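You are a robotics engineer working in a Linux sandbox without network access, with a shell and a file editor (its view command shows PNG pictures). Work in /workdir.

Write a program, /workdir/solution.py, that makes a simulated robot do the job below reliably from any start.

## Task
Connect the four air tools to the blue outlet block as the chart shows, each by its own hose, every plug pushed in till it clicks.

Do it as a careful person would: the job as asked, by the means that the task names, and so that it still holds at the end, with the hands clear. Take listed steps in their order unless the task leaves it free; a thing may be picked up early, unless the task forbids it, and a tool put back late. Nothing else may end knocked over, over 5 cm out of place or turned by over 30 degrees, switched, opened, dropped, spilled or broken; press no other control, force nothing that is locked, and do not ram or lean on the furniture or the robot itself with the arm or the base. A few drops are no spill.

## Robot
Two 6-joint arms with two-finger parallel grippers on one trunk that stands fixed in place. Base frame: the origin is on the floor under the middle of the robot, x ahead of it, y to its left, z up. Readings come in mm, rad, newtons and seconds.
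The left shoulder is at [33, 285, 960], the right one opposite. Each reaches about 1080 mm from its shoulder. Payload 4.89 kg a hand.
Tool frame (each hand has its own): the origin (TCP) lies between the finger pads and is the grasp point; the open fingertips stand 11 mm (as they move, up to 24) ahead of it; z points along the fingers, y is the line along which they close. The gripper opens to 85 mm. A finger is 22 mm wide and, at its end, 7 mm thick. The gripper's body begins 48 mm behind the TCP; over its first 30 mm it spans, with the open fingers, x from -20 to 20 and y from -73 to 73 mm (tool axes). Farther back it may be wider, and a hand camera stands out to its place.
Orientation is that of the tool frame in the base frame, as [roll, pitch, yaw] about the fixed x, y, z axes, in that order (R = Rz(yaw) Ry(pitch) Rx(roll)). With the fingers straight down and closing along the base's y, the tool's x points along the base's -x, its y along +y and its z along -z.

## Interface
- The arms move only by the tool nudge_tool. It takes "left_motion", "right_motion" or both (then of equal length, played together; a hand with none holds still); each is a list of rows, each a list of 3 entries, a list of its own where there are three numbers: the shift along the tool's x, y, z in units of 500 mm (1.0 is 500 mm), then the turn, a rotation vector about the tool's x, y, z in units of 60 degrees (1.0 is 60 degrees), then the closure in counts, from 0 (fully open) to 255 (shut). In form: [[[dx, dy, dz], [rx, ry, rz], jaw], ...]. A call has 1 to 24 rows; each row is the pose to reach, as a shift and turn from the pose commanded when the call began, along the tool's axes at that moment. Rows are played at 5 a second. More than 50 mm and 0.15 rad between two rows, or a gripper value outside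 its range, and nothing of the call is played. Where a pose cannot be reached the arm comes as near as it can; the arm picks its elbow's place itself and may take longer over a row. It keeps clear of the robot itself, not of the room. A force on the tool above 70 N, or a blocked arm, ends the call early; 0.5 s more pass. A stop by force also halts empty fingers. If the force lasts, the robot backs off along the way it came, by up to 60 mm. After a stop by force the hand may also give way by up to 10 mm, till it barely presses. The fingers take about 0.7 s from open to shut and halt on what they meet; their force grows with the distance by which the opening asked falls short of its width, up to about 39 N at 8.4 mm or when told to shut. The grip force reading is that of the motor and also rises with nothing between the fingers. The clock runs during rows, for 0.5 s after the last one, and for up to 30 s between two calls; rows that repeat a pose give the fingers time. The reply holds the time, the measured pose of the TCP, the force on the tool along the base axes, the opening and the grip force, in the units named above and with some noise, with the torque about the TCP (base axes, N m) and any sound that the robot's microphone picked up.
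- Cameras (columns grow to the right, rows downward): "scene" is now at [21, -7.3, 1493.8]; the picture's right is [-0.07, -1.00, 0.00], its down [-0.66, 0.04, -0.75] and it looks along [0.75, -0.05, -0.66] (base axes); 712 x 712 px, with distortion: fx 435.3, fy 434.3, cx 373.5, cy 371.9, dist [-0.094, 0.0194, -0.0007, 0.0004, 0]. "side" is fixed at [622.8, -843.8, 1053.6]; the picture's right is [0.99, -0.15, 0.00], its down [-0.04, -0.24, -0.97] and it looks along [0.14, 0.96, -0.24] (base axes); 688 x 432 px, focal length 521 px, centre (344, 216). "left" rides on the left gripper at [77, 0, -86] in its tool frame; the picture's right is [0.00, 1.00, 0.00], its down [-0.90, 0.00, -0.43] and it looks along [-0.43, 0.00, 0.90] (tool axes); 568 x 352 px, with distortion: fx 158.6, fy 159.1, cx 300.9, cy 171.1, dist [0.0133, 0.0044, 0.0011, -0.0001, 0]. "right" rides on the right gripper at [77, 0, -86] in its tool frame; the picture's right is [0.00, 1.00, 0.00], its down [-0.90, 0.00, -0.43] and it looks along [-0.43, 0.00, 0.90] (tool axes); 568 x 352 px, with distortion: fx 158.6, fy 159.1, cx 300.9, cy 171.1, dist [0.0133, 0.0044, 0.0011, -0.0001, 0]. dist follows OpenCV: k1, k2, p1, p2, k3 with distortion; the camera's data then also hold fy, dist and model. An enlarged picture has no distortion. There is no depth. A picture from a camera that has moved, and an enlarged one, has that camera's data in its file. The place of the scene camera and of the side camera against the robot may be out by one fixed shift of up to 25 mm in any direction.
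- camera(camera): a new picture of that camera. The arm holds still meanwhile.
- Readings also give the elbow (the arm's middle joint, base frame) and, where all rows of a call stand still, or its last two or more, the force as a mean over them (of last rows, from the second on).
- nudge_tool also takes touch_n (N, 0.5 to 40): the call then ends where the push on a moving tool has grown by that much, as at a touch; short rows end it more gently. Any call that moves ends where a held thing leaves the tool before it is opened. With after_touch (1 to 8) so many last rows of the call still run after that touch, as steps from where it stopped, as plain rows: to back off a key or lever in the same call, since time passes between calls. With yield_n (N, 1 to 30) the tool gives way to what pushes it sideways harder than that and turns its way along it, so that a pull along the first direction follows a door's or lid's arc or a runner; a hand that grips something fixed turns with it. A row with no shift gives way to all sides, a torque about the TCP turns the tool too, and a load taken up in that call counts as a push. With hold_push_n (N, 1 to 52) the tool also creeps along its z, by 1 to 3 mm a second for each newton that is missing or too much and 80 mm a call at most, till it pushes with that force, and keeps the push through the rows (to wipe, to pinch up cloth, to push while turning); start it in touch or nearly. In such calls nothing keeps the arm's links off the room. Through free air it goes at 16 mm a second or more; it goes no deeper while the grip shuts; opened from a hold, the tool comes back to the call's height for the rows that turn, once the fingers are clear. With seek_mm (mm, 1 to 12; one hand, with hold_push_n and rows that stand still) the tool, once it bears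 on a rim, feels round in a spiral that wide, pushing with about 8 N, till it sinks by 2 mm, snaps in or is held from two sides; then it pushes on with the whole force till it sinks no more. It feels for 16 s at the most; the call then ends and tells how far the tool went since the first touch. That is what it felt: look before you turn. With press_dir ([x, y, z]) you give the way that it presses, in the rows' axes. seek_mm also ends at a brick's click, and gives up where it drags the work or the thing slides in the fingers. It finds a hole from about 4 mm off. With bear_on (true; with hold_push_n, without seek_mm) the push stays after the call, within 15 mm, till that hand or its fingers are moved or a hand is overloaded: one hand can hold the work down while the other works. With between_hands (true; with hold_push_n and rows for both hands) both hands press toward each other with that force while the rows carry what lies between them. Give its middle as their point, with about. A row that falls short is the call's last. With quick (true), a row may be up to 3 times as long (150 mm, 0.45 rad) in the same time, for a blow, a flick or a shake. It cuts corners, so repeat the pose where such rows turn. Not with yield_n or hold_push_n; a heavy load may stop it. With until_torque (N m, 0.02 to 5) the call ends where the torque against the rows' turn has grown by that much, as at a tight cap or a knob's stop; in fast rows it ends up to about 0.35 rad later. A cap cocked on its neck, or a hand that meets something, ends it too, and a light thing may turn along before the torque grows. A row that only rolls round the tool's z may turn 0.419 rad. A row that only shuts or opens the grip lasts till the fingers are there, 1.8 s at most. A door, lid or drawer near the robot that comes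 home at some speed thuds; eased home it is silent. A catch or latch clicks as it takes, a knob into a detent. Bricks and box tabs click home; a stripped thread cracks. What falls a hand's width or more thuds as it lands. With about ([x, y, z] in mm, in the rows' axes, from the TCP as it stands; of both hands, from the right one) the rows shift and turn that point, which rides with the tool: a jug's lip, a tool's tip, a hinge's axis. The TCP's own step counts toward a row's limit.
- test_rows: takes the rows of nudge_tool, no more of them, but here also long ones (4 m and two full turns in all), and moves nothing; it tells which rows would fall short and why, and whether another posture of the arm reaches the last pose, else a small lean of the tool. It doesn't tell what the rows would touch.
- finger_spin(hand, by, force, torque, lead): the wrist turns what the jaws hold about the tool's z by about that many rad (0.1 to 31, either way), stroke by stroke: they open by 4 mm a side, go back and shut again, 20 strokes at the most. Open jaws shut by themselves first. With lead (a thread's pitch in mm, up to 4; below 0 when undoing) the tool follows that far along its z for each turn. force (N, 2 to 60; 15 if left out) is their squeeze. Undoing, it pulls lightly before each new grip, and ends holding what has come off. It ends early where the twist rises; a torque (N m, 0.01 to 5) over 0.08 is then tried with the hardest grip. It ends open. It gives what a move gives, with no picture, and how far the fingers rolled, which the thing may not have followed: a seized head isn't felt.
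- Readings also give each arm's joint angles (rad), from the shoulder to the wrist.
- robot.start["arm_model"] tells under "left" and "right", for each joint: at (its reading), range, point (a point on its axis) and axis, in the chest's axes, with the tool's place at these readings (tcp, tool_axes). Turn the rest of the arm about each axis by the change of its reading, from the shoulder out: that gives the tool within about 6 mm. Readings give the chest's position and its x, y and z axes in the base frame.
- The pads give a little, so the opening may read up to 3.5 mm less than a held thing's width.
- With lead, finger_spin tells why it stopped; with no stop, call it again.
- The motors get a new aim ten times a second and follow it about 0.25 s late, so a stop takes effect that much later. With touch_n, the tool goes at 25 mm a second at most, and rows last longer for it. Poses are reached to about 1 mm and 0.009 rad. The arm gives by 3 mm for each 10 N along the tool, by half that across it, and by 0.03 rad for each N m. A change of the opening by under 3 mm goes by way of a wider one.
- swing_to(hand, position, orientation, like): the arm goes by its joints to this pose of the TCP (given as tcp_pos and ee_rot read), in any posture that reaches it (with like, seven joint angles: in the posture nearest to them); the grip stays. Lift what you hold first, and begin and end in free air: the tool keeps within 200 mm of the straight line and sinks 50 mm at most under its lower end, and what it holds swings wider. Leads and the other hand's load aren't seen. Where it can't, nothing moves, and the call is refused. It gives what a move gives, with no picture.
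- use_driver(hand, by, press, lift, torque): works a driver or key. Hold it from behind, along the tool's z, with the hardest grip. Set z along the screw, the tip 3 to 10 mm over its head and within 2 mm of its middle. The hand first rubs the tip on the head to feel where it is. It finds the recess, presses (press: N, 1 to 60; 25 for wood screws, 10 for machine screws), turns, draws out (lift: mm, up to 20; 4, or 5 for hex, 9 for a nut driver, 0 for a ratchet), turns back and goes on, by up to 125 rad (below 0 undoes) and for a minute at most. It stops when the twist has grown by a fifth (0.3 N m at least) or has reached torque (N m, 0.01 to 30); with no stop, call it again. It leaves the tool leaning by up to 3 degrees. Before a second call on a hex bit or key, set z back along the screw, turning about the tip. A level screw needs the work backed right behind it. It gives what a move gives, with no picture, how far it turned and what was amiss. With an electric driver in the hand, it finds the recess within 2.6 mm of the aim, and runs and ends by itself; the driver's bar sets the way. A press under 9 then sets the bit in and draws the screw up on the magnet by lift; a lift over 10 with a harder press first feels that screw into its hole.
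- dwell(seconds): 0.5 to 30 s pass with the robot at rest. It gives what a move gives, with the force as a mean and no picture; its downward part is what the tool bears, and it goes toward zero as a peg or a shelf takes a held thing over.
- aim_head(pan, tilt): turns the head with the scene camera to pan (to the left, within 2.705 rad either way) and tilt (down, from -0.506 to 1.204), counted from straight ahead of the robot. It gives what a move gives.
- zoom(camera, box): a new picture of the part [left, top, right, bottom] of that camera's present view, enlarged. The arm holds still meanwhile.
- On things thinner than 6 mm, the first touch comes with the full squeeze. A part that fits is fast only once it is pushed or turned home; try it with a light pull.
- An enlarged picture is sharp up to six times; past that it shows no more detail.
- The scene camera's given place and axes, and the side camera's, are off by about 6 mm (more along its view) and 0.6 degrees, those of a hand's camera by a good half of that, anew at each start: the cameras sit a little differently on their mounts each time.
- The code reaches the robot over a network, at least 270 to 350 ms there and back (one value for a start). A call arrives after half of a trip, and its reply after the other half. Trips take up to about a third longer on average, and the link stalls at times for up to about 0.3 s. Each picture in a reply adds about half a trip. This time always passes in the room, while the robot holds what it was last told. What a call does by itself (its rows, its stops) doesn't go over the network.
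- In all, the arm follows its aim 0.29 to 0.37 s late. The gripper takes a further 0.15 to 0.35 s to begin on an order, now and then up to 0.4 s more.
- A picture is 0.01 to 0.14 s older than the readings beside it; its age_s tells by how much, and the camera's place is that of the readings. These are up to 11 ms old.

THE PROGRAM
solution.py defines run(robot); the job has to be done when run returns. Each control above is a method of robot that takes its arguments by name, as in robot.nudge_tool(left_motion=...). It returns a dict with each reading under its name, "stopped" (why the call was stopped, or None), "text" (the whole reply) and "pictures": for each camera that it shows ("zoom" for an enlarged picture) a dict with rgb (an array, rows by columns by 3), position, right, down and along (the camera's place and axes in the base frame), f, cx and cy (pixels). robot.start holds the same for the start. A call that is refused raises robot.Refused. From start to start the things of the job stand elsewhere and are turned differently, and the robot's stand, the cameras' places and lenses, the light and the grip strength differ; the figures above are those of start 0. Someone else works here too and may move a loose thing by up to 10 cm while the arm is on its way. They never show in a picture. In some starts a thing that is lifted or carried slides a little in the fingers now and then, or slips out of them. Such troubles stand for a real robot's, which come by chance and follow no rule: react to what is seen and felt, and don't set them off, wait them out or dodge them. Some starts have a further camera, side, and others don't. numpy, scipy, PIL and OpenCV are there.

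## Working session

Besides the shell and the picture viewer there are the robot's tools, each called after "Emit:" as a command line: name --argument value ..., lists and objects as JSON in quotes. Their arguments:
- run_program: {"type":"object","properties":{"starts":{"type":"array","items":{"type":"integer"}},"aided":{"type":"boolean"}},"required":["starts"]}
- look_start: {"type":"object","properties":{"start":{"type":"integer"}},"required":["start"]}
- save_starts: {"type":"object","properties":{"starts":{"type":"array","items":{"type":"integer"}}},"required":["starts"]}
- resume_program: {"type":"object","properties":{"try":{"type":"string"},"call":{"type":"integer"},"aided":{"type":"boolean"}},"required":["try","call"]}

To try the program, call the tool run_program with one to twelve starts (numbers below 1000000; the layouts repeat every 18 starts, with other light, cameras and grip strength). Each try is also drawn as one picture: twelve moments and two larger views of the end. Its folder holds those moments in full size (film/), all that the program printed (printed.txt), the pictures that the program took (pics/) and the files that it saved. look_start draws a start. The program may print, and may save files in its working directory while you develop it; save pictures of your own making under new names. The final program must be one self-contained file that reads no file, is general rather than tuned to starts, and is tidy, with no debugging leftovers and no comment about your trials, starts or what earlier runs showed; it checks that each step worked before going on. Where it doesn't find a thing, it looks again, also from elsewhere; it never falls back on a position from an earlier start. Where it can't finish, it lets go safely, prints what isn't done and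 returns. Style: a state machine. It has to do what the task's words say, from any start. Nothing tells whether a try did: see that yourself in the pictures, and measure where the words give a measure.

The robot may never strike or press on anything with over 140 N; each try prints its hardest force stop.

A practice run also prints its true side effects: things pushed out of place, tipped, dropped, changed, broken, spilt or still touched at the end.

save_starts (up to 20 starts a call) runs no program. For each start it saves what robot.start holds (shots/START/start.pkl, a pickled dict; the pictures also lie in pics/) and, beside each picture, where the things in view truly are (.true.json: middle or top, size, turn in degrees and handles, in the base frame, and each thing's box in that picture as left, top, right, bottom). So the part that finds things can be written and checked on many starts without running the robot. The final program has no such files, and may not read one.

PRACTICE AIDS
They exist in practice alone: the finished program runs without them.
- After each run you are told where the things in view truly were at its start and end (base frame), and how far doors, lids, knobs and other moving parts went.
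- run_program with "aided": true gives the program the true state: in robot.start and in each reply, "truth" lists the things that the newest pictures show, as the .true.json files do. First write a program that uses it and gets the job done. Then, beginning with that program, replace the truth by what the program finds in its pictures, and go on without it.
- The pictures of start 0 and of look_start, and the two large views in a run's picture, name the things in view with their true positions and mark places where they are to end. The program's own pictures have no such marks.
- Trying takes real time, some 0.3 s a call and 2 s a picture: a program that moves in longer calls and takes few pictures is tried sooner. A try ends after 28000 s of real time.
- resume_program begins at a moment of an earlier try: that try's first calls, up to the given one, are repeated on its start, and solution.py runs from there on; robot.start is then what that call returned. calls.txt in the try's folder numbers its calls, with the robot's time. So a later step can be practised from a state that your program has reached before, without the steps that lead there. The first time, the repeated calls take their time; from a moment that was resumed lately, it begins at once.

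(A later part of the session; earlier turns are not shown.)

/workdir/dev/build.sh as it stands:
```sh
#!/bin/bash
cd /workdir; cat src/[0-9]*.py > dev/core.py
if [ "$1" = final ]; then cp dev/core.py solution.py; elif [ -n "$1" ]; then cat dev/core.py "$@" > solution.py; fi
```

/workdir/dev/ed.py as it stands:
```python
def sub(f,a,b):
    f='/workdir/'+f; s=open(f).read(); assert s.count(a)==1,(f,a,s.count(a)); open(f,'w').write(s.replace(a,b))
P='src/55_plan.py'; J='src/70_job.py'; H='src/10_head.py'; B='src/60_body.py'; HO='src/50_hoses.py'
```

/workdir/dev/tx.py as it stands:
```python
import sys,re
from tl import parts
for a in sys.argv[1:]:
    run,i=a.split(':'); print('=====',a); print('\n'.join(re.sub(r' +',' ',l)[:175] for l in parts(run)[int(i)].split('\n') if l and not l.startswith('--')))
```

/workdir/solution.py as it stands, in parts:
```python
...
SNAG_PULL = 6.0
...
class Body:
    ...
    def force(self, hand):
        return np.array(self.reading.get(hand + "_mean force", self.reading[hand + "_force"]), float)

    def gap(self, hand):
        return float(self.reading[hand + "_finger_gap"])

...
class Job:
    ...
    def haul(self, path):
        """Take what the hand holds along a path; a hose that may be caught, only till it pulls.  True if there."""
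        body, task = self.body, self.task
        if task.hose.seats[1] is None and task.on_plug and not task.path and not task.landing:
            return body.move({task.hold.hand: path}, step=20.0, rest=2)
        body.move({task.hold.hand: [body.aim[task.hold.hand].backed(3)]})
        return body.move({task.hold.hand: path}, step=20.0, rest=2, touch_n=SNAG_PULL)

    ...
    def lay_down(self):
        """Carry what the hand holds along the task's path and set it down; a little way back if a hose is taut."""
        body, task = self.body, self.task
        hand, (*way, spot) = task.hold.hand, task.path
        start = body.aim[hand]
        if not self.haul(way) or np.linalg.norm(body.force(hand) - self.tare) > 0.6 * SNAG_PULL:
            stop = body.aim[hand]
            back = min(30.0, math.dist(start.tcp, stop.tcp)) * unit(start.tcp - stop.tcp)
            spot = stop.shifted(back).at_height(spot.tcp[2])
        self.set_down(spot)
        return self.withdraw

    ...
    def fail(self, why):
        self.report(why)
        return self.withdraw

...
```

```bash
cd /workdir/dev && export OMP_NUM_THREADS=1; python tl.py 27.158 27.167 27.168; grep -c "FAKE" ../runs/027_*/log.txt; python tx.py 27.168:2 | tail -22; python tx.py 27.168:1 | tail -16
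```

```text
27.158:0 - red 0 left lean -30 light [-24 193 27]   | 
27.158:1 - blue 4 left firm [-128 161 24]   | clicked  
27.158:2 T blue 7 right firm [-135 -354 24]   | FAKE STIFF the plug isn't quite home. 
27.158:3 T blue 7 right firm [-19 -225 60] INMOUTH   | clicked  
27.158:4 - green 2 left firm [-161 162 24]   | clicked  
27.158:5 - red 0 left firm [-62 175 24]   | the plug shifted in the fingers. 
27.158:6 - yellow 5 right tilt 12 firm [-42 -371 25]   | FAKE STIFF the plug isn't quite home. 
27.158:7 - yellow 5 left firm [-19 -75 61] INMOUTH   | clicked  
27.158:8 - red 0 left lean -15 firm [-55 226 26]   | clicked  
27.158:9 T red 3 left tilt 6 firm [-55 -159 25]   | FAKE STIFF clicked  
27.158:10 T green 6 right tilt 6 firm [-187 -291 25]   | the plug slipped out. 
27.158:11 T green 6 right tilt 6 firm [-169 -287 25]   | clicked  
27.158:12 T yellow 1 left firm [-141 149 24] SLIDE 20   | FAKE STIFF clicked  
27.167:0 - yellow 5 right lean 30 light [-15 -123 27]   | 
27.167:1 - red 3 right light [-37 -288 24]   | 
27.167:2 - red 3 left tilt 12 lean 15 firm [-66 -249 28]   | 
27.167:3 - red 3 left tilt 12 firm [-92 -211 25]   | FAKE STIFF clicked  
27.167:4 - green 6 right firm [-170 -304 24]   | clicked  
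27.167:5 - blue 4 left tilt 6 firm [-178 225 25]   | clicked  
27.167:6 T blue 7 right firm [-174 -317 24]   | FAKE STIFF clicked  
27.167:7 T red 0 left firm [-9 332 24]   | clicked  
27.167:8 - yellow 5 right tilt 6 firm [-92 -103 25]   | FAKE STIFF clicked  
27.167:9 T yellow 1 left firm [-148 326 24]   | FAKE STIFF the plug isn't quite home. 
27.167:10 T yellow 1 left firm [-19 160 61] INMOUTH   | clicked  
27.167:11 T green 2 left firm [-152 188 24] SLIDE 56   | clicked  
27.168:0 - green 2 left firm [-128 305 24]   | clicked  
27.168:1 - red 3 right firm [-81 -145 24]   | FAKE STIFF clicked  
27.168:2 - yellow 5 right firm [-2 -347 24]   | FAKE STIFF clicked  
27.168:3 - blue 7 right firm [-156 -313 24]   | FAKE STIFF the plug isn't quite home. 
27.168:4 - blue 7 right firm [-20 -224 61] INMOUTH   | clicked  
27.168:5 T blue 4 right firm [-182 148 24]   | clicked  
27.168:6 T green 6 right firm [-140 -245 24]   | clicked  
27.168:7 T red 0 left firm [-74 368 24]   | clicked  
27.168:8 T yellow 1 left hose [-44 174 24] DRAW to [-119 159 24] plug -6 195 7 | 
27.168:9 T yellow 1 left firm [-86 179 24]   | FAKE STIFF clicked  
../runs/027_start158/log.txt:4
../runs/027_start167/log.txt:4
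../runs/027_start168/log.txt:4
 place [-7.5 -0. 16.1] grip 37.4
 c83 t150 r 24 [ 789.2 -114.2 797.7] e [ 0.3 1.4 -3.2] F [ 0.4 -0.8 -0.5] gap 15.6 
 c84 t151 r 1 [ 789.1 -114.2 797.6] e [ 0.2 1.4 -3.3] F [ 0.4 -0.1 -0.4] gap 15.6 
 fit line_up [-2. -1.2 0. ] dyaw -0.01 dpitch 0.00 q 0.62
 c86 t153 r 3 [ 799.2 -116.3 800.5] e [ 0.3 -1.3 -0.4] F [-0.1 0. -0.5] gap 15.6 
 c87 t155 r 2 [ 799.3 -115.1 801.5] e [ 0.4 -0.1 0.6] F [-0.8 1.2 0. ] gap 15.6 
 place [-6.5 -0.6 16.1] grip 37.4
 c88 t156 r 4 [ 803.6 -114.1 800.8] e [0.2 0.6 0.2] F [ 0.1 -0.3 -0.3] gap 15.6 
 c89 t158 r 3 [ 805.1 -114.9 801.3] e [-0.5 0.4 0.6] F [-2.9 -1.2 1.5] gap 15.7 
 c90 t159 r 3 [ 806.2 -114.9 801.5] e [-1.6 0.8 0.6] F [-5.9 -1.3 1.5] gap 15.6 
 c91 t161 r 3 [ 807.4 -115.2 801.5] e [-2.6 0.9 0.5] F [-9.2 0.1 2.3] gap 15.6 
 c92 t162 r 3 [ 808.4 -115.2 801.5] e [-3.8 0.7 0.1] F [-12.8 0.1 3.1] gap 15.6 
 c93 t164 r 3 [ 809.1 -115.2 802. ] e [-5.3 0.6 0.1] F [-15.8 -0.2 2.4] gap 15.6 
 c94 t166 r 3 [ 812.8 -115. 801.8] e [-3.8 0.7 -0.1] F [-12.1 -1.9 0.6] gap 15.6 snap 
>> FAKE STIFF
 c95 t167 r 3 [ 813.1 -115. 801.9] e [-5.7 1.2 0.3] F [-17.4 -2.5 1.5] gap 15.6 
 c96 t169 r 3 [ 813.2 -115.1 802. ] e [-7.8 1.8 0.5] F [-24.4 -1.5 3.4] gap 15.6 
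 c97 t171 r 7 [ 812.9 -115.3 801.7] e [-1.6 1.6 0.2] F [-6.1 4. 0.6] gap 15.6 
 c98 t173 r 3 [ 812.8 -115.3 801.6] e [-0.7 1.6 0.1] F [0.4 2.9 0.2] gap 15.6 
 c99 t174 r 3 [ 812.7 -115.3 801.5] e [0.3 1.6 0. ] F [ 4.2 3.2 -2.1] gap 15.6 
>> The yellow hose has clicked into coupler 5.
 c100 t178 r 9 [ 811.5 -115.6 865.6] e [-0.9 1.3 0.1] F [ 0.4 0.3 -0.1] gap 23.0 
 c59 t101 r 3 [798.9 -15.1 802. ] e [-0.6 -0.1 1. ] F [ 0.3 0.2 -1.1] gap 15.9 
 place [-6. -0.5 16.2] grip 37.3
 c60 t103 r 4 [804.4 -15.1 800.4] e [-0.6 -0.3 0.3] F [-0.9 0. 0.6] gap 15.9 
 c61 t105 r 3 [805.9 -15.3 801.2] e [-1.3 -0.6 0.6] F [-4.2 1.1 0.2] gap 15.9 
 c62 t106 r 3 [807.5 -15.2 801.2] e [-1.9 -1. 0.7] F [-8. -1.3 0.4] gap 15.9 
 c63 t108 r 3 [808.1 -15. 801.4] e [-3.5 -0.6 0.9] F [-11.5 -2.4 1.7] gap 15.9 
 c64 t109 r 3 [808.6 -15.1 801.6] e [-5.2 -0.1 0.9] F [-13.9 -0.6 1.9] gap 15.9 
 c65 t111 r 3 [811.9 -15.3 801.3] e [-4.1 -0.3 0.5] F [-12.1 -0.2 2.8] gap 15.9 snap 
>> FAKE STIFF
 c66 t112 r 3 [813.2 -15.2 801.7] e [-5. -0.4 0.4] F [-12.9 -0.4 2. ] gap 15.9 
 c67 t114 r 3 [813.4 -15.2 801.9] e [-7. -0.4 0.5] F [-19.4 -1.3 3.1] gap 15.9 
 c68 t116 r 6 [813.3 -15.2 801.8] e [-2.2 -0.4 0.4] F [-10.3 -2.2 2.1] gap 15.9 
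 c69 t118 r 4 [813.1 -15.2 801.6] e [-0.2 -0.4 0.2] F [-0.7 0.4 -0.2] gap 15.9 
 c70 t119 r 3 [813. -15.3 801.5] e [ 1. -0.5 0.1] F [ 2.6 0.5 -0.7] gap 15.9 
>> The red hose has clicked into coupler 3.
 c71 t122 r 9 [812. -16.5 866.2] e [-0. -1.7 0.7] F [0.2 0.6 1.1] gap 23.9 
```

```bash
cd /workdir/dev && ./build.sh final && cp ../solution.py ../old/final_028.py && rm -rf ../old/src_028 && cp -r ../src ../old/src_028 && python lint.py 1; cd ..; grep -nE "open\(|pickle|truth|import |log\(" solution.py
```

```text
1780 lines; 0 over 120
10:import functools
11:import itertools
12:import math
13:from collections import Counter, defaultdict
14:from dataclasses import dataclass, replace
16:import cv2
17:import numpy as np
18:from scipy.optimize import least_squares
19:from scipy.spatial import cKDTree
20:from scipy.spatial.transform import Rotation
```

Emit:
run_program --starts '[1008,1009,1010,1011,1012,1013,1014,1015,1016,1017,1018,1019]'

```text
start 1008: the program ran to its end; ended at 723 s after 347 calls; force stops 0; side effects: none; picture: runs/028_start1008/film.png
truly, at the start (base frame, mm): yellow air hose middle [849.0, -77.0, 743.0]; yellow plug middle [812.0, 159.0, 747.0], turned 72.0 degrees; yellow plug middle [865.0, -316.0, 747.0], turned 56.0 degrees; blue air hose middle [711.0, -135.0, 743.0]; blue plug middle [696.0, 105.0, 747.0], turned 33.0 degrees; blue plug middle [727.0, -374.0, 747.0], turned 107.0 degrees; red air hose middle [861.0, 81.0, 743.0]; red plug middle [834.0, 320.0, 747.0], turned 107.0 degrees; red plug middle [889.0, -157.0, 747.0], turned 114.0 degrees; green air hose middle [788.0, -8.0, 743.0]; green plug middle [729.0, 224.0, 747.0], turned 159.0 degrees; green plug middle [848.0, -241.0, 747.0],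 turned 143.0 degrees
truly, at the end (base frame, mm): yellow air hose middle [841.0, 20.0, 758.0]; yellow plug middle [871.0, 120.0, 784.0], turned -87.0 degrees; yellow plug middle [870.0, -115.0, 784.0], turned 93.0 degrees; blue air hose middle [755.0, -164.0, 762.0]; blue plug middle [870.0, -65.0, 786.0], turned 94.0 degrees; blue plug middle [870.0, -265.0, 784.0], turned 150.0 degrees; red air hose middle [756.0, 96.0, 763.0]; red plug middle [870.0, 185.0, 785.0], turned 140.0 degrees; red plug middle [871.0, -15.0, 785.0], turned -90.0 degrees; green air hose middle [759.0, -80.0, 761.0]; green plug middle [870.0, 35.0, 784.0], turned 86.0 degrees; green plug middle [870.0, -200.0, 784.0], turned 96.0 degrees
Couplers for each hose, counted from the left: {'yellow': [1, 5], 'blue': [4, 7], 'red': [0, 3], 'green': [2, 6]}
The red hose has clicked into coupler 0.
The yellow hose has clicked into coupler 5.
The green hose has clicked into coupler 2.
The green hose has clicked into coupler 6.
The blue hose has clicked into coupler 7.
The blue hose has clicked into coupler 4.
The yellow hose: the plug isn't quite home.
The yellow hose has clicked into coupler 1.
The red hose: the plug slipped out.
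The red hose has clicked into coupler 3.
The yellow hose is connected.
The blue hose is connected.
The red hose is connected.
The green hose is connected.

start 1009: the program ran to its end; ended at 480 s after 244 calls; force stops 0; side effects: none; picture: runs/028_start1009/film.png
truly, at the start (base frame, mm): yellow air hose middle [685.0, 102.0, 743.0]; yellow plug middle [680.0, 342.0, 747.0], turned 29.0 degrees; yellow plug middle [690.0, -137.0, 747.0], turned 58.0 degrees; blue air hose middle [608.0, -71.0, 743.0]; blue plug middle [595.0, 168.0, 747.0], turned 53.0 degrees; blue plug middle [622.0, -311.0, 747.0], turned 86.0 degrees; red air hose middle [779.0, 134.0, 743.0]; red plug middle [803.0, 372.0, 747.0], turned 112.0 degrees; red plug middle [755.0, -105.0, 747.0], turned 119.0 degrees; green air hose middle [635.0, 149.0, 743.0]; green plug middle [642.0, 389.0, 747.0], turned 129.0 degrees; green plug middle [628.0, -90.0, 747.0], turned 126.0 degrees
truly, at the end (base frame, mm): yellow air hose middle [660.0, 61.0, 759.0]; yellow plug middle [771.0, 170.0, 784.0], turned -46.0 degrees; yellow plug middle [771.0, -65.0, 784.0], turned -163.0 degrees; blue air hose middle [669.0, -83.0, 763.0]; blue plug middle [770.0, -14.0, 785.0], turned 60.0 degrees; blue plug middle [771.0, -215.0, 785.0], turned -118.0 degrees; red air hose middle [702.0, 128.0, 758.0]; red plug middle [771.0, 235.0, 785.0], turned -91.0 degrees; red plug middle [770.0, 34.0, 785.0], turned 92.0 degrees; green air hose middle [658.0, -32.0, 761.0]; green plug middle [771.0, 85.0, 785.0], turned 39.0 degrees; green plug middle [771.0, -150.0, 784.0], turned -94.0 degrees; clamp flange middle [748.0, -700.0, 861.0], turned -90.0 degrees; clogged brush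 middle [748.0, -700.0, 844.0], turned -90.0 degrees; scrap tray middle [788.0, -500.0, 755.0], turned -90.0 degrees
Couplers for each hose, counted from the left: {'yellow': [1, 5], 'blue': [4, 7], 'red': [0, 3], 'green': [2, 6]}
The blue hose has clicked into coupler 4.
The blue hose has clicked into coupler 7.
The red hose has clicked into coupler 3.
The yellow hose has clicked into coupler 5.
The green hose has clicked into coupler 2.
The green hose has clicked into coupler 6.
The yellow hose has clicked into coupler 1.
The red hose has clicked into coupler 0.
The yellow hose is connected.
The blue hose is connected.
The red hose is connected.
The green hose is connected.

start 1010: the program ran to its end; ended at 505 s after 260 calls; force stops 0; side effects: none; picture: runs/028_start1010/film.png
truly, at the start (base frame, mm): yellow air hose middle [806.0, 91.0, 748.0]; yellow plug middle [786.0, 330.0, 747.0], turned -175.0 degrees; yellow plug middle [856.0, -142.0, 747.0], turned 16.0 degrees; blue air hose middle [764.0, 129.0, 743.0]; blue plug middle [842.0, 354.0, 747.0], turned -61.0 degrees; blue plug middle [711.0, -104.0, 747.0], turned -45.0 degrees; red air hose middle [845.0, 67.0, 747.0]; red plug middle [888.0, 303.0, 747.0], turned 169.0 degrees; red plug middle [810.0, -171.0, 747.0], turned -11.0 degrees; green air hose middle [708.0, -50.0, 743.0]; green plug middle [733.0, 188.0, 747.0], turned 139.0 degrees; green plug middle [683.0, -289.0, 747.0], turned 129.0 degrees
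truly, at the end (base frame, mm): yellow air hose middle [758.0, 49.0, 763.0]; yellow plug middle [870.0, 170.0, 784.0], turned 29.0 degrees; yellow plug middle [870.0, -65.0, 784.0], turned 95.0 degrees; blue air hose middle [756.0, -101.0, 758.0]; blue plug middle [870.0, -15.0, 784.0], turned 83.0 degrees; blue plug middle [870.0, -215.0, 784.0], turned -122.0 degrees; red air hose middle [755.0, 138.0, 760.0]; red plug middle [871.0, 235.0, 784.0], turned 10.0 degrees; red plug middle [870.0, 35.0, 784.0], turned 94.0 degrees; green air hose middle [757.0, -34.0, 763.0]; green plug middle [870.0, 85.0, 784.0], turned -6.0 degrees; green plug middle [870.0, -150.0, 784.0], turned -145.0 degrees; clamp flange middle [848.0, -700.0, 861.0], turned -90.0 degrees
Couplers for each hose, counted from the left: {'yellow': [1, 5], 'blue': [4, 7], 'red': [0, 3], 'green': [2, 6]}
The red hose: the plug isn't quite home.
The red hose has clicked into coupler 3.
The yellow hose has clicked into coupler 5.
The green hose has clicked into coupler 6.
The blue hose has clicked into coupler 4.
The yellow hose has clicked into coupler 1.
The green hose has clicked into coupler 2.
The blue hose has clicked into coupler 7.
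The red hose has clicked into coupler 0.
The yellow hose is connected.
The blue hose is connected.
The red hose is connected.
The green hose is connected.

start 1011: the program ran to its end; ended at 521 s after 267 calls; force stops 0; side effects: none; picture: runs/028_start1011/film.png
truly, at the start (base frame, mm): yellow air hose middle [748.0, -201.0, 744.0]; yellow plug middle [687.0, 30.0, 747.0], turned -164.0 degrees; yellow plug middle [801.0, -435.0, 747.0], turned 16.0 degrees; blue air hose middle [601.0, -171.0, 743.0]; blue plug middle [596.0, 69.0, 747.0], turned 31.0 degrees; blue plug middle [607.0, -411.0, 747.0], turned 105.0 degrees; red air hose middle [781.0, 72.0, 748.0]; red plug middle [846.0, 302.0, 747.0], turned 160.0 degrees; red plug middle [718.0, -158.0, 748.0], turned -26.0 degrees; green air hose middle [735.0, -133.0, 743.0]; green plug middle [745.0, 104.0, 747.0], turned 171.0 degrees; green plug middle [697.0, -369.0, 747.0], turned -176.0 degrees
truly, at the end (base frame, mm): yellow air hose middle [669.0, -71.0, 764.0]; yellow plug middle [771.0, 70.0, 785.0], turned 92.0 degrees; yellow plug middle [770.0, -166.0, 785.0], turned -149.0 degrees; blue air hose middle [668.0, -177.0, 763.0]; blue plug middle [771.0, -115.0, 785.0], turned 18.0 degrees; blue plug middle [771.0, -315.0, 785.0], turned -129.0 degrees; red air hose middle [656.0, 50.0, 766.0]; red plug middle [771.0, 135.0, 785.0], turned 89.0 degrees; red plug middle [771.0, -65.0, 785.0], turned 91.0 degrees; green air hose middle [670.0, -128.0, 760.0]; green plug middle [771.0, -15.0, 785.0], turned 87.0 degrees; green plug middle [771.0, -250.0, 785.0], turned 164.0 degrees; scrap tray middle [788.0, -600.0, 755.0], turned -90.0 degrees
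Couplers for each hose, counted from the left: {'yellow': [1, 5], 'blue': [4, 7], 'red': [0, 3], 'green': [2, 6]}
The blue hose has clicked into coupler 4.
The blue hose has clicked into coupler 7.
The red hose has clicked into coupler 0.
The yellow hose has clicked into coupler 5.
The green hose has clicked into coupler 2.
The yellow hose has clicked into coupler 1.
The green hose has clicked into coupler 6.
The red hose: the fingers landed on something.
The red hose has clicked into coupler 3.
The yellow hose is connected.
The blue hose is connected.
The red hose is connected.
The green hose is connected.

start 1012: the program ran to its end; ended at 518 s after 265 calls; force stops 0; side effects: none; picture: runs/028_start1012/film.png
truly, at the start (base frame, mm): yellow air hose middle [667.0, -78.0, 745.0]; yellow plug middle [643.0, 159.0, 748.0], turned -75.0 degrees; yellow plug middle [653.0, -316.0, 747.0], turned 169.0 degrees; blue air hose middle [636.0, 5.0, 743.0]; blue plug middle [682.0, 241.0, 747.0], turned 69.0 degrees; blue plug middle [599.0, -232.0, 747.0], turned 89.0 degrees; red air hose middle [752.0, 25.0, 743.0]; red plug middle [784.0, 263.0, 747.0], turned 77.0 degrees; red plug middle [735.0, -214.0, 747.0], turned 115.0 degrees; green air hose middle [689.0, -49.0, 744.0]; green plug middle [604.0, 172.0, 747.0], turned -68.0 degrees; green plug middle [722.0, -283.0, 747.0], turned -8.0 degrees; scrap tray middle [788.0, -550.0, 755.0], turned -90.0 degrees
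truly, at the end (base frame, mm): yellow air hose middle [672.0, -17.0, 773.0]; yellow plug middle [771.0, 120.0, 785.0], turned 162.0 degrees; yellow plug middle [771.0, -115.0, 785.0], turned -172.0 degrees; blue air hose middle [664.0, -135.0, 761.0]; blue plug middle [771.0, -65.0, 785.0], turned -60.0 degrees; blue plug middle [770.0, -265.0, 784.0], turned 146.0 degrees; red air hose middle [666.0, 55.0, 760.0]; red plug middle [771.0, 185.0, 784.0], turned 57.0 degrees; red plug middle [771.0, -15.0, 784.0], turned 94.0 degrees; green air hose middle [663.0, -105.0, 765.0]; green plug middle [771.0, 35.0, 785.0], turned -59.0 degrees; green plug middle [771.0, -200.0, 785.0], turned -143.0 degrees; clamp flange middle [748.0, -750.0, 861.0], turned -90.0 degrees; scrap tray middle [788.0, -550.0, 755.0], turned -90.0 degrees; clogged brush middle [748.0, -750.0, 844.0], turned -90.0 degrees
Couplers for each hose, counted from the left: {'yellow': [1, 5], 'blue': [4, 7], 'red': [0, 3], 'green': [2, 6]}
The green hose: the plug slipped out.
The green hose has clicked into coupler 2.
The yellow hose has clicked into coupler 5.
The red hose has clicked into coupler 3.
The green hose has clicked into coupler 6.
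The blue hose: the plug slipped out.
The blue hose has clicked into coupler 7.
The red hose has clicked into coupler 0.
The blue hose has clicked into coupler 4.
The yellow hose has clicked into coupler 1.
The yellow hose is connected.
The blue hose is connected.
The red hose is connected.
The green hose is connected.

start 1013: the program ran to its end; ended at 593 s after 283 calls; force stops 0; side effects: none; picture: runs/028_start1013/film.png
truly, at the start (base frame, mm): yellow air hose middle [788.0, 164.0, 744.0]; yellow plug middle [726.0, 395.0, 747.0], turned 170.0 degrees; yellow plug middle [877.0, -57.0, 748.0], turned -56.0 degrees; blue air hose middle [701.0, 54.0, 743.0]; blue plug middle [705.0, 294.0, 747.0], turned 30.0 degrees; blue plug middle [697.0, -186.0, 747.0], turned 101.0 degrees; red air hose middle [839.0, 11.0, 743.0]; red plug middle [840.0, 250.0, 747.0], turned -154.0 degrees; red plug middle [845.0, -228.0, 747.0], turned -154.0 degrees; green air hose middle [733.0, -13.0, 743.0]; green plug middle [753.0, 226.0, 747.0], turned 121.0 degrees; green plug middle [712.0, -252.0, 747.0], turned 120.0 degrees
truly, at the end (base frame, mm): yellow air hose middle [758.0, 106.0, 762.0]; yellow plug middle [871.0, 220.0, 784.0], turned 32.0 degrees; yellow plug middle [871.0, -15.0, 785.0], turned -128.0 degrees; blue air hose middle [754.0, -66.0, 762.0]; blue plug middle [871.0, 35.0, 785.0], turned -53.0 degrees; blue plug middle [871.0, -165.0, 784.0], turned 153.0 degrees; red air hose middle [756.0, 177.0, 760.0]; red plug middle [871.0, 285.0, 784.0], turned 5.0 degrees; red plug middle [871.0, 85.0, 784.0], turned 148.0 degrees; green air hose middle [758.0, 15.0, 762.0]; green plug middle [871.0, 135.0, 785.0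], turned 8.0 degrees; green plug middle [870.0, -100.0, 784.0], turned 138.0 degrees; clamp flange middle [848.0, -650.0, 861.0], turned -90.0 degrees; clogged brush middle [848.0, -650.0, 844.0], turned -90.0 degrees
Couplers for each hose, counted from the left: {'yellow': [1, 5], 'blue': [4, 7], 'red': [0, 3], 'green': [2, 6]}
The red hose has clicked into coupler 3.
The green hose has clicked into coupler 6.
The blue hose has clicked into coupler 4.
The blue hose has clicked into coupler 7.
The red hose has clicked into coupler 0.
The yellow hose has clicked into coupler 5.
The yellow hose has clicked into coupler 1.
The green hose has clicked into coupler 2.
The yellow hose is connected.
The blue hose is connected.
The red hose is connected.
The green hose is connected.

start 1014: the program ran to its end; ended at 538 s after 276 calls; force stops 0; side effects: none; picture: runs/028_start1014/film.png
truly, at the start (base frame, mm): yellow air hose middle [820.0, -155.0, 743.0]; yellow plug middle [809.0, 84.0, 747.0], turned 31.0 degrees; yellow plug middle [830.0, -395.0, 747.0], turned 59.0 degrees; blue air hose middle [664.0, -121.0, 743.0]; blue plug middle [653.0, 118.0, 747.0], turned 32.0 degrees; blue plug middle [676.0, -361.0, 747.0], turned 106.0 degrees; red air hose middle [750.0, 47.0, 743.0]; red plug middle [750.0, 287.0, 747.0], turned 118.0 degrees; red plug middle [752.0, -193.0, 747.0], turned 125.0 degrees; green air hose middle [694.0, 33.0, 743.0]; green plug middle [705.0, 273.0, 747.0], turned 143.0 degrees; green plug middle [683.0, -206.0, 747.0], turned 133.0 degrees; scrap tray middle [838.0, -550.0, 755.0], turned -90.0 degrees; clamp flange middle [798.0, -750.0, 861.0], turned -90.0 degrees
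truly, at the end (base frame, mm): yellow air hose middle [708.0, 2.0, 760.0]; yellow plug middle [821.0, 120.0, 785.0], turned -5.0 degrees; yellow plug middle [821.0, -115.0, 784.0], turned -163.0 degrees; blue air hose middle [704.0, -164.0, 761.0]; blue plug middle [821.0, -65.0, 785.0], turned -89.0 degrees; blue plug middle [821.0, -265.0, 785.0], turned -91.0 degrees; red air hose middle [704.0, 86.0, 763.0]; red plug middle [821.0, 185.0, 785.0], turned -90.0 degrees; red plug middle [820.0, -15.0, 784.0], turned -93.0 degrees; green air hose middle [707.0, -84.0, 767.0]; green plug middle [821.0, 35.0, 785.0], turned -89.0 degrees; green plug middle [821.0, -200.0, 785.0], turned -88.0 degrees; clamp flange middle [798.0, -750.0, 861.0], turned -90.0 degrees; clogged brush middle [798.0, -750.0, 844.0], turned -90.0 degrees
Couplers for each hose, counted from the left: {'yellow': [1, 5], 'blue': [4, 7], 'red': [0, 3], 'green': [2, 6]}
The green hose has clicked into coupler 2.
The red hose has clicked into coupler 3.
The yellow hose: the plug slipped out.
The yellow hose has clicked into coupler 5.
The blue hose has clicked into coupler 7.
The blue hose has clicked into coupler 4.
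The green hose has clicked into coupler 6.
The red hose has clicked into coupler 0.
The yellow hose has clicked into coupler 1.
The yellow hose is connected.
The blue hose is connected.
The red hose is connected.
The green hose is connected.

start 1015: the program ran to its end; ended at 543 s after 267 calls; force stops 0; side effects: none; picture: runs/028_start1015/film.png
truly, at the start (base frame, mm): yellow air hose middle [783.0, -81.0, 744.0]; yellow plug middle [818.0, 155.0, 747.0], turned -99.0 degrees; yellow plug middle [758.0, -319.0, 747.0], turned 177.0 degrees; blue air hose middle [704.0, -6.0, 744.0]; blue plug middle [653.0, 227.0, 747.0], turned 13.0 degrees; blue plug middle [751.0, -240.0, 747.0], turned -170.0 degrees; red air hose middle [763.0, 169.0, 743.0]; red plug middle [698.0, 398.0, 747.0], turned -7.0 degrees; red plug middle [834.0, -60.0, 747.0], turned -110.0 degrees; green air hose middle [720.0, 95.0, 744.0]; green plug middle [761.0, 331.0, 747.0], turned -104.0 degrees; green plug middle [696.0, -144.0, 747.0], turned 16.0 degrees
truly, at the end (base frame, mm): yellow air hose middle [709.0, 109.0, 763.0]; yellow plug middle [821.0, 220.0, 785.0], turned 87.0 degrees; yellow plug middle [821.0, -15.0, 785.0], turned -119.0 degrees; blue air hose middle [714.0, -34.0, 765.0]; blue plug middle [821.0, 35.0, 785.0], turned 6.0 degrees; blue plug middle [821.0, -165.0, 785.0], turned -175.0 degrees; red air hose middle [710.0, 162.0, 761.0]; red plug middle [821.0, 285.0, 785.0], turned -3.0 degrees; red plug middle [821.0, 85.0, 784.0], turned 159.0 degrees; green air hose middle [707.0, 18.0, 765.0]; green plug middle [821.0, 135.0, 785.0], turned 65.0 degrees; green plug middle [821.0, -100.0, 785.0], turned -160.0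 degrees; clamp flange middle [798.0, -650.0, 861.0], turned -90.0 degrees; clogged brush middle [798.0, -650.0, 844.0], turned -90.0 degrees; scrap tray middle [838.0, -450.0, 755.0], turned -90.0 degrees
Couplers for each hose, counted from the left: {'yellow': [1, 5], 'blue': [4, 7], 'red': [0, 3], 'green': [2, 6]}
The yellow hose has clicked into coupler 5.
The blue hose has clicked into coupler 4.
The blue hose has clicked into coupler 7.
The green hose has clicked into coupler 2.
The yellow hose has clicked into coupler 1.
The red hose has clicked into coupler 0.
The red hose has clicked into coupler 3.
The green hose has clicked into coupler 6.
The yellow hose is connected.
The blue hose is connected.
The red hose is connected.
The green hose is connected.

start 1016: the program ran to its end; ended at 665 s after 339 calls; force stops 0; side effects: none; picture: runs/028_start1016/film.png
truly, at the start (base frame, mm): yellow air hose middle [760.0, 2.0, 744.0]; yellow plug middle [738.0, 240.0, 747.0], turned 174.0 degrees; yellow plug middle [782.0, -236.0, 747.0], turned -4.0 degrees; blue air hose middle [722.0, 163.0, 743.0]; blue plug middle [728.0, 402.0, 747.0], turned -13.0 degrees; blue plug middle [752.0, -70.0, 748.0], turned -68.0 degrees; red air hose middle [758.0, 43.0, 743.0]; red plug middle [776.0, 281.0, 747.0], turned -154.0 degrees; red plug middle [737.0, -195.0, 747.0], turned 175.0 degrees; green air hose middle [627.0, 87.0, 743.0]; green plug middle [613.0, 327.0, 747.0], turned 149.0 degrees; green plug middle [641.0, -152.0, 747.0], turned 139.0 degrees
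truly, at the end (base frame, mm): yellow air hose middle [659.0, 109.0, 762.0]; yellow plug middle [771.0, 220.0, 784.0], turned 49.0 degrees; yellow plug middle [771.0, -15.0, 784.0], turned 94.0 degrees; blue air hose middle [661.0, -45.0, 766.0]; blue plug middle [771.0, 35.0, 785.0], turned 19.0 degrees; blue plug middle [771.0, -165.0, 785.0], turned 92.0 degrees; red air hose middle [664.0, 154.0, 762.0]; red plug middle [771.0, 285.0, 785.0], turned -90.0 degrees; red plug middle [771.0, 84.0, 785.0], turned -146.0 degrees; green air hose middle [658.0, 17.0, 762.0]; green plug middle [771.0, 135.0, 784.0], turned 34.0 degrees; green plug middle [771.0, -100.0, 784.0], turned -139.0 degrees; clamp flange middle [748.0, -650.0, 861.0], turned -90.0 degrees; clogged brush middle [748.0, -650.0, 844.0], turned -90.0 degrees; scrap tray middle [788.0, -450.0, 755.0], turned -90.0 degrees
Couplers for each hose, counted from the left: {'yellow': [1, 5], 'blue': [4, 7], 'red': [0, 3], 'green': [2, 6]}
The yellow hose has clicked into coupler 5.
The blue hose has clicked into coupler 4.
The green hose has clicked into coupler 2.
The red hose has clicked into coupler 3.
The green hose has clicked into coupler 6.
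The yellow hose has clicked into coupler 1.
The red hose has clicked into coupler 0.
The blue hose has clicked into coupler 7.
The yellow hose is connected.
The blue hose is connected.
The red hose is connected.
The green hose is connected.

start 1017: the program ran to its end; ended at 492 s after 245 calls; force stops 0; side effects: none; picture: runs/028_start1017/film.png
truly, at the start (base frame, mm): yellow air hose middle [784.0, -83.0, 743.0]; yellow plug middle [800.0, 156.0, 747.0], turned 25.0 degrees; yellow plug middle [768.0, -322.0, 747.0], turned 55.0 degrees; blue air hose middle [646.0, 66.0, 743.0]; blue plug middle [645.0, 306.0, 747.0], turned 30.0 degrees; blue plug middle [647.0, -174.0, 747.0], turned 104.0 degrees; red air hose middle [744.0, 27.0, 743.0]; red plug middle [724.0, 263.0, 747.0], turned -9.0 degrees; red plug middle [753.0, -210.0, 747.0], turned -147.0 degrees; green air hose middle [711.0, -66.0, 744.0]; green plug middle [754.0, 166.0, 748.0], turned -112.0 degrees; green plug middle [709.0, -304.0, 747.0], turned 0.0 degrees
truly, at the end (base frame, mm): yellow air hose middle [712.0, 70.0, 763.0]; yellow plug middle [821.0, 170.0, 785.0], turned -88.0 degrees; yellow plug middle [820.0, -64.0, 785.0], turned 89.0 degrees; blue air hose middle [716.0, -81.0, 760.0]; blue plug middle [821.0, -15.0, 785.0], turned 87.0 degrees; blue plug middle [820.0, -214.0, 785.0], turned 115.0 degrees; red air hose middle [724.0, 97.0, 763.0]; red plug middle [821.0, 235.0, 785.0], turned -12.0 degrees; red plug middle [820.0, 34.0, 785.0], turned -50.0 degrees; green air hose middle [708.0, -32.0, 763.0]; green plug middle [821.0, 85.0, 785.0], turned -81.0 degrees; green plug middle [820.0, -150.0, 784.0], turned -95.0 degrees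; clamp flange middle [798.0, -700.0, 861.0], turned -90.0 degrees; clogged brush middle [798.0, -700.0, 844.0], turned -90.0 degrees; scrap tray middle [838.0, -500.0, 755.0], turned -90.0 degrees
Couplers for each hose, counted from the left: {'yellow': [1, 5], 'blue': [4, 7], 'red': [0, 3], 'green': [2, 6]}
The blue hose has clicked into coupler 4.
The blue hose has clicked into coupler 7.
The green hose has clicked into coupler 2.
The yellow hose has clicked into coupler 5.
The yellow hose has clicked into coupler 1.
The red hose has clicked into coupler 0.
The red hose has clicked into coupler 3.
The green hose has clicked into coupler 6.
The yellow hose is connected.
The blue hose is connected.
The red hose is connected.
The green hose is connected.

start 1018: the program ran to its end; ended at 555 s after 272 calls; force stops 0; side effects: none; picture: runs/028_start1018/film.png
truly, at the start (base frame, mm): yellow air hose middle [749.0, -79.0, 744.0]; yellow plug middle [698.0, 152.0, 747.0], turned -71.0 degrees; yellow plug middle [804.0, -310.0, 747.0], turned -11.0 degrees; blue air hose middle [755.0, 24.0, 744.0]; blue plug middle [719.0, 259.0, 747.0], turned 177.0 degrees; blue plug middle [813.0, -207.0, 747.0], turned 12.0 degrees; red air hose middle [736.0, -92.0, 748.0]; red plug middle [761.0, 147.0, 747.0], turned -9.0 degrees; red plug middle [706.0, -330.0, 747.0], turned 174.0 degrees; green air hose middle [730.0, 54.0, 743.0]; green plug middle [777.0, 288.0, 747.0], turned -139.0 degrees; green plug middle [688.0, -181.0, 747.0], turned 157.0 degrees
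truly, at the end (base frame, mm): yellow air hose middle [708.0, 3.0, 761.0]; yellow plug middle [821.0, 120.0, 785.0], turned -20.0 degrees; yellow plug middle [821.0, -115.0, 785.0], turned -127.0 degrees; blue air hose middle [705.0, -163.0, 761.0]; blue plug middle [820.0, -65.0, 785.0], turned 90.0 degrees; blue plug middle [820.0, -265.0, 784.0], turned 94.0 degrees; red air hose middle [702.0, 77.0, 773.0]; red plug middle [821.0, 185.0, 785.0], turned -89.0 degrees; red plug middle [821.0, -15.0, 784.0], turned -92.0 degrees; green air hose middle [709.0, -76.0, 761.0]; green plug middle [821.0, 35.0, 785.0], turned 83.0 degrees; green plug middle [820.0, -200.0, 784.0], turned 96.0 degrees; clamp flange middle [798.0, -750.0, 861.0], turned -90.0 degrees
Couplers for each hose, counted from the left: {'yellow': [1, 5], 'blue': [4, 7], 'red': [0, 3], 'green': [2, 6]}
The red hose has clicked into coupler 3.
The yellow hose has clicked into coupler 5.
The blue hose has clicked into coupler 7.
The green hose has clicked into coupler 2.
The yellow hose has clicked into coupler 1.
The blue hose has clicked into coupler 4.
The red hose has clicked into coupler 0.
The green hose has clicked into coupler 6.
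The yellow hose is connected.
The blue hose is connected.
The red hose is connected.
The green hose is connected.

start 1019: the program ran to its end; ended at 479 s after 245 calls; force stops 0; side effects: none; picture: runs/028_start1019/film.png
truly, at the start (base frame, mm): yellow air hose middle [702.0, 192.0, 743.0]; yellow plug middle [718.0, 431.0, 747.0], turned 64.0 degrees; yellow plug middle [703.0, -47.0, 747.0], turned 115.0 degrees; blue air hose middle [667.0, -5.0, 743.0]; blue plug middle [661.0, 235.0, 747.0], turned 35.0 degrees; blue plug middle [673.0, -244.0, 747.0], turned 102.0 degrees; red air hose middle [719.0, 82.0, 744.0]; red plug middle [660.0, 312.0, 747.0], turned -65.0 degrees; red plug middle [744.0, -155.0, 747.0], turned 10.0 degrees; green air hose middle [615.0, 142.0, 743.0]; green plug middle [604.0, 382.0, 747.0], turned 149.0 degrees; green plug middle [627.0, -97.0, 747.0], turned 139.0 degrees
truly, at the end (base frame, mm): yellow air hose middle [659.0, 158.0, 759.0]; yellow plug middle [771.0, 270.0, 784.0], turned -7.0 degrees; yellow plug middle [770.0, 35.0, 784.0], turned 95.0 degrees; blue air hose middle [659.0, 4.0, 762.0]; blue plug middle [771.0, 85.0, 785.0], turned -55.0 degrees; blue plug middle [771.0, -115.0, 784.0], turned -119.0 degrees; red air hose middle [665.0, 203.0, 762.0]; red plug middle [771.0, 335.0, 785.0], turned -69.0 degrees; red plug middle [771.0, 135.0, 784.0], turned 96.0 degrees; green air hose middle [669.0, 41.0, 763.0]; green plug middle [771.0, 185.0, 785.0], turned -56.0 degrees; green plug middle [771.0, -50.0, 785.0], turned 164.0 degrees; clamp flange middle [748.0, -600.0, 861.0], turned -90.0 degrees; clogged brush middle [748.0, -600.0, 844.0], turned -90.0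 degrees; scrap tray middle [788.0, -400.0, 755.0], turned -90.0 degrees
Couplers for each hose, counted from the left: {'yellow': [1, 5], 'blue': [4, 7], 'red': [0, 3], 'green': [2, 6]}
The green hose has clicked into coupler 2.
The red hose has clicked into coupler 3.
The green hose has clicked into coupler 6.
The red hose has clicked into coupler 0.
The blue hose has clicked into coupler 4.
The blue hose has clicked into coupler 7.
The yellow hose has clicked into coupler 5.
The yellow hose has clicked into coupler 1.
The yellow hose is connected.
The blue hose is connected.
The red hose is connected.
The green hose is connected.
```

```bash
cd /workdir/dev && export OMP_NUM_THREADS=1; cat > x8.py <<'EOF'
from ed import *
sub(J, """        if not self.haul(way) or np.linalg.norm(body.force(hand) - self.tare) > 0.6 * SNAG_PULL:
""", """        arrived = self.haul(way)
        if body.gap(hand) < 1.0:
            return self.fail("it slipped out while being laid aside")
        if not arrived or np.linalg.norm(body.force(hand) - self.tare) > 0.6 * SNAG_PULL:
""")
EOF
PYTHONPATH=. python x8.py; ./build.sh final; python lint.py 1; diff ../old/final_028.py ../solution.py; grep -h -A3 -- "-- lay_down" ../runs/02[3-7]_*/log.txt | grep -o "gap [0-9.]*" | awk '{print int($2)}' | sort -n | uniq -c; cp ../solution.py ../old/final_029.py
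```

```text
1783 lines; 0 over 120
1714c1714,1717
<         if not self.haul(way) or np.linalg.norm(body.force(hand) - self.tare) > 0.6 * SNAG_PULL:
---
>         arrived = self.haul(way)
>         if body.gap(hand) < 1.0:
>             return self.fail("it slipped out while being laid aside")
>         if not arrived or np.linalg.norm(body.force(hand) - self.tare) > 0.6 * SNAG_PULL:
      7 0
     48 3
     65 4
     69 13
     58 14
     58 15
      4 16
```

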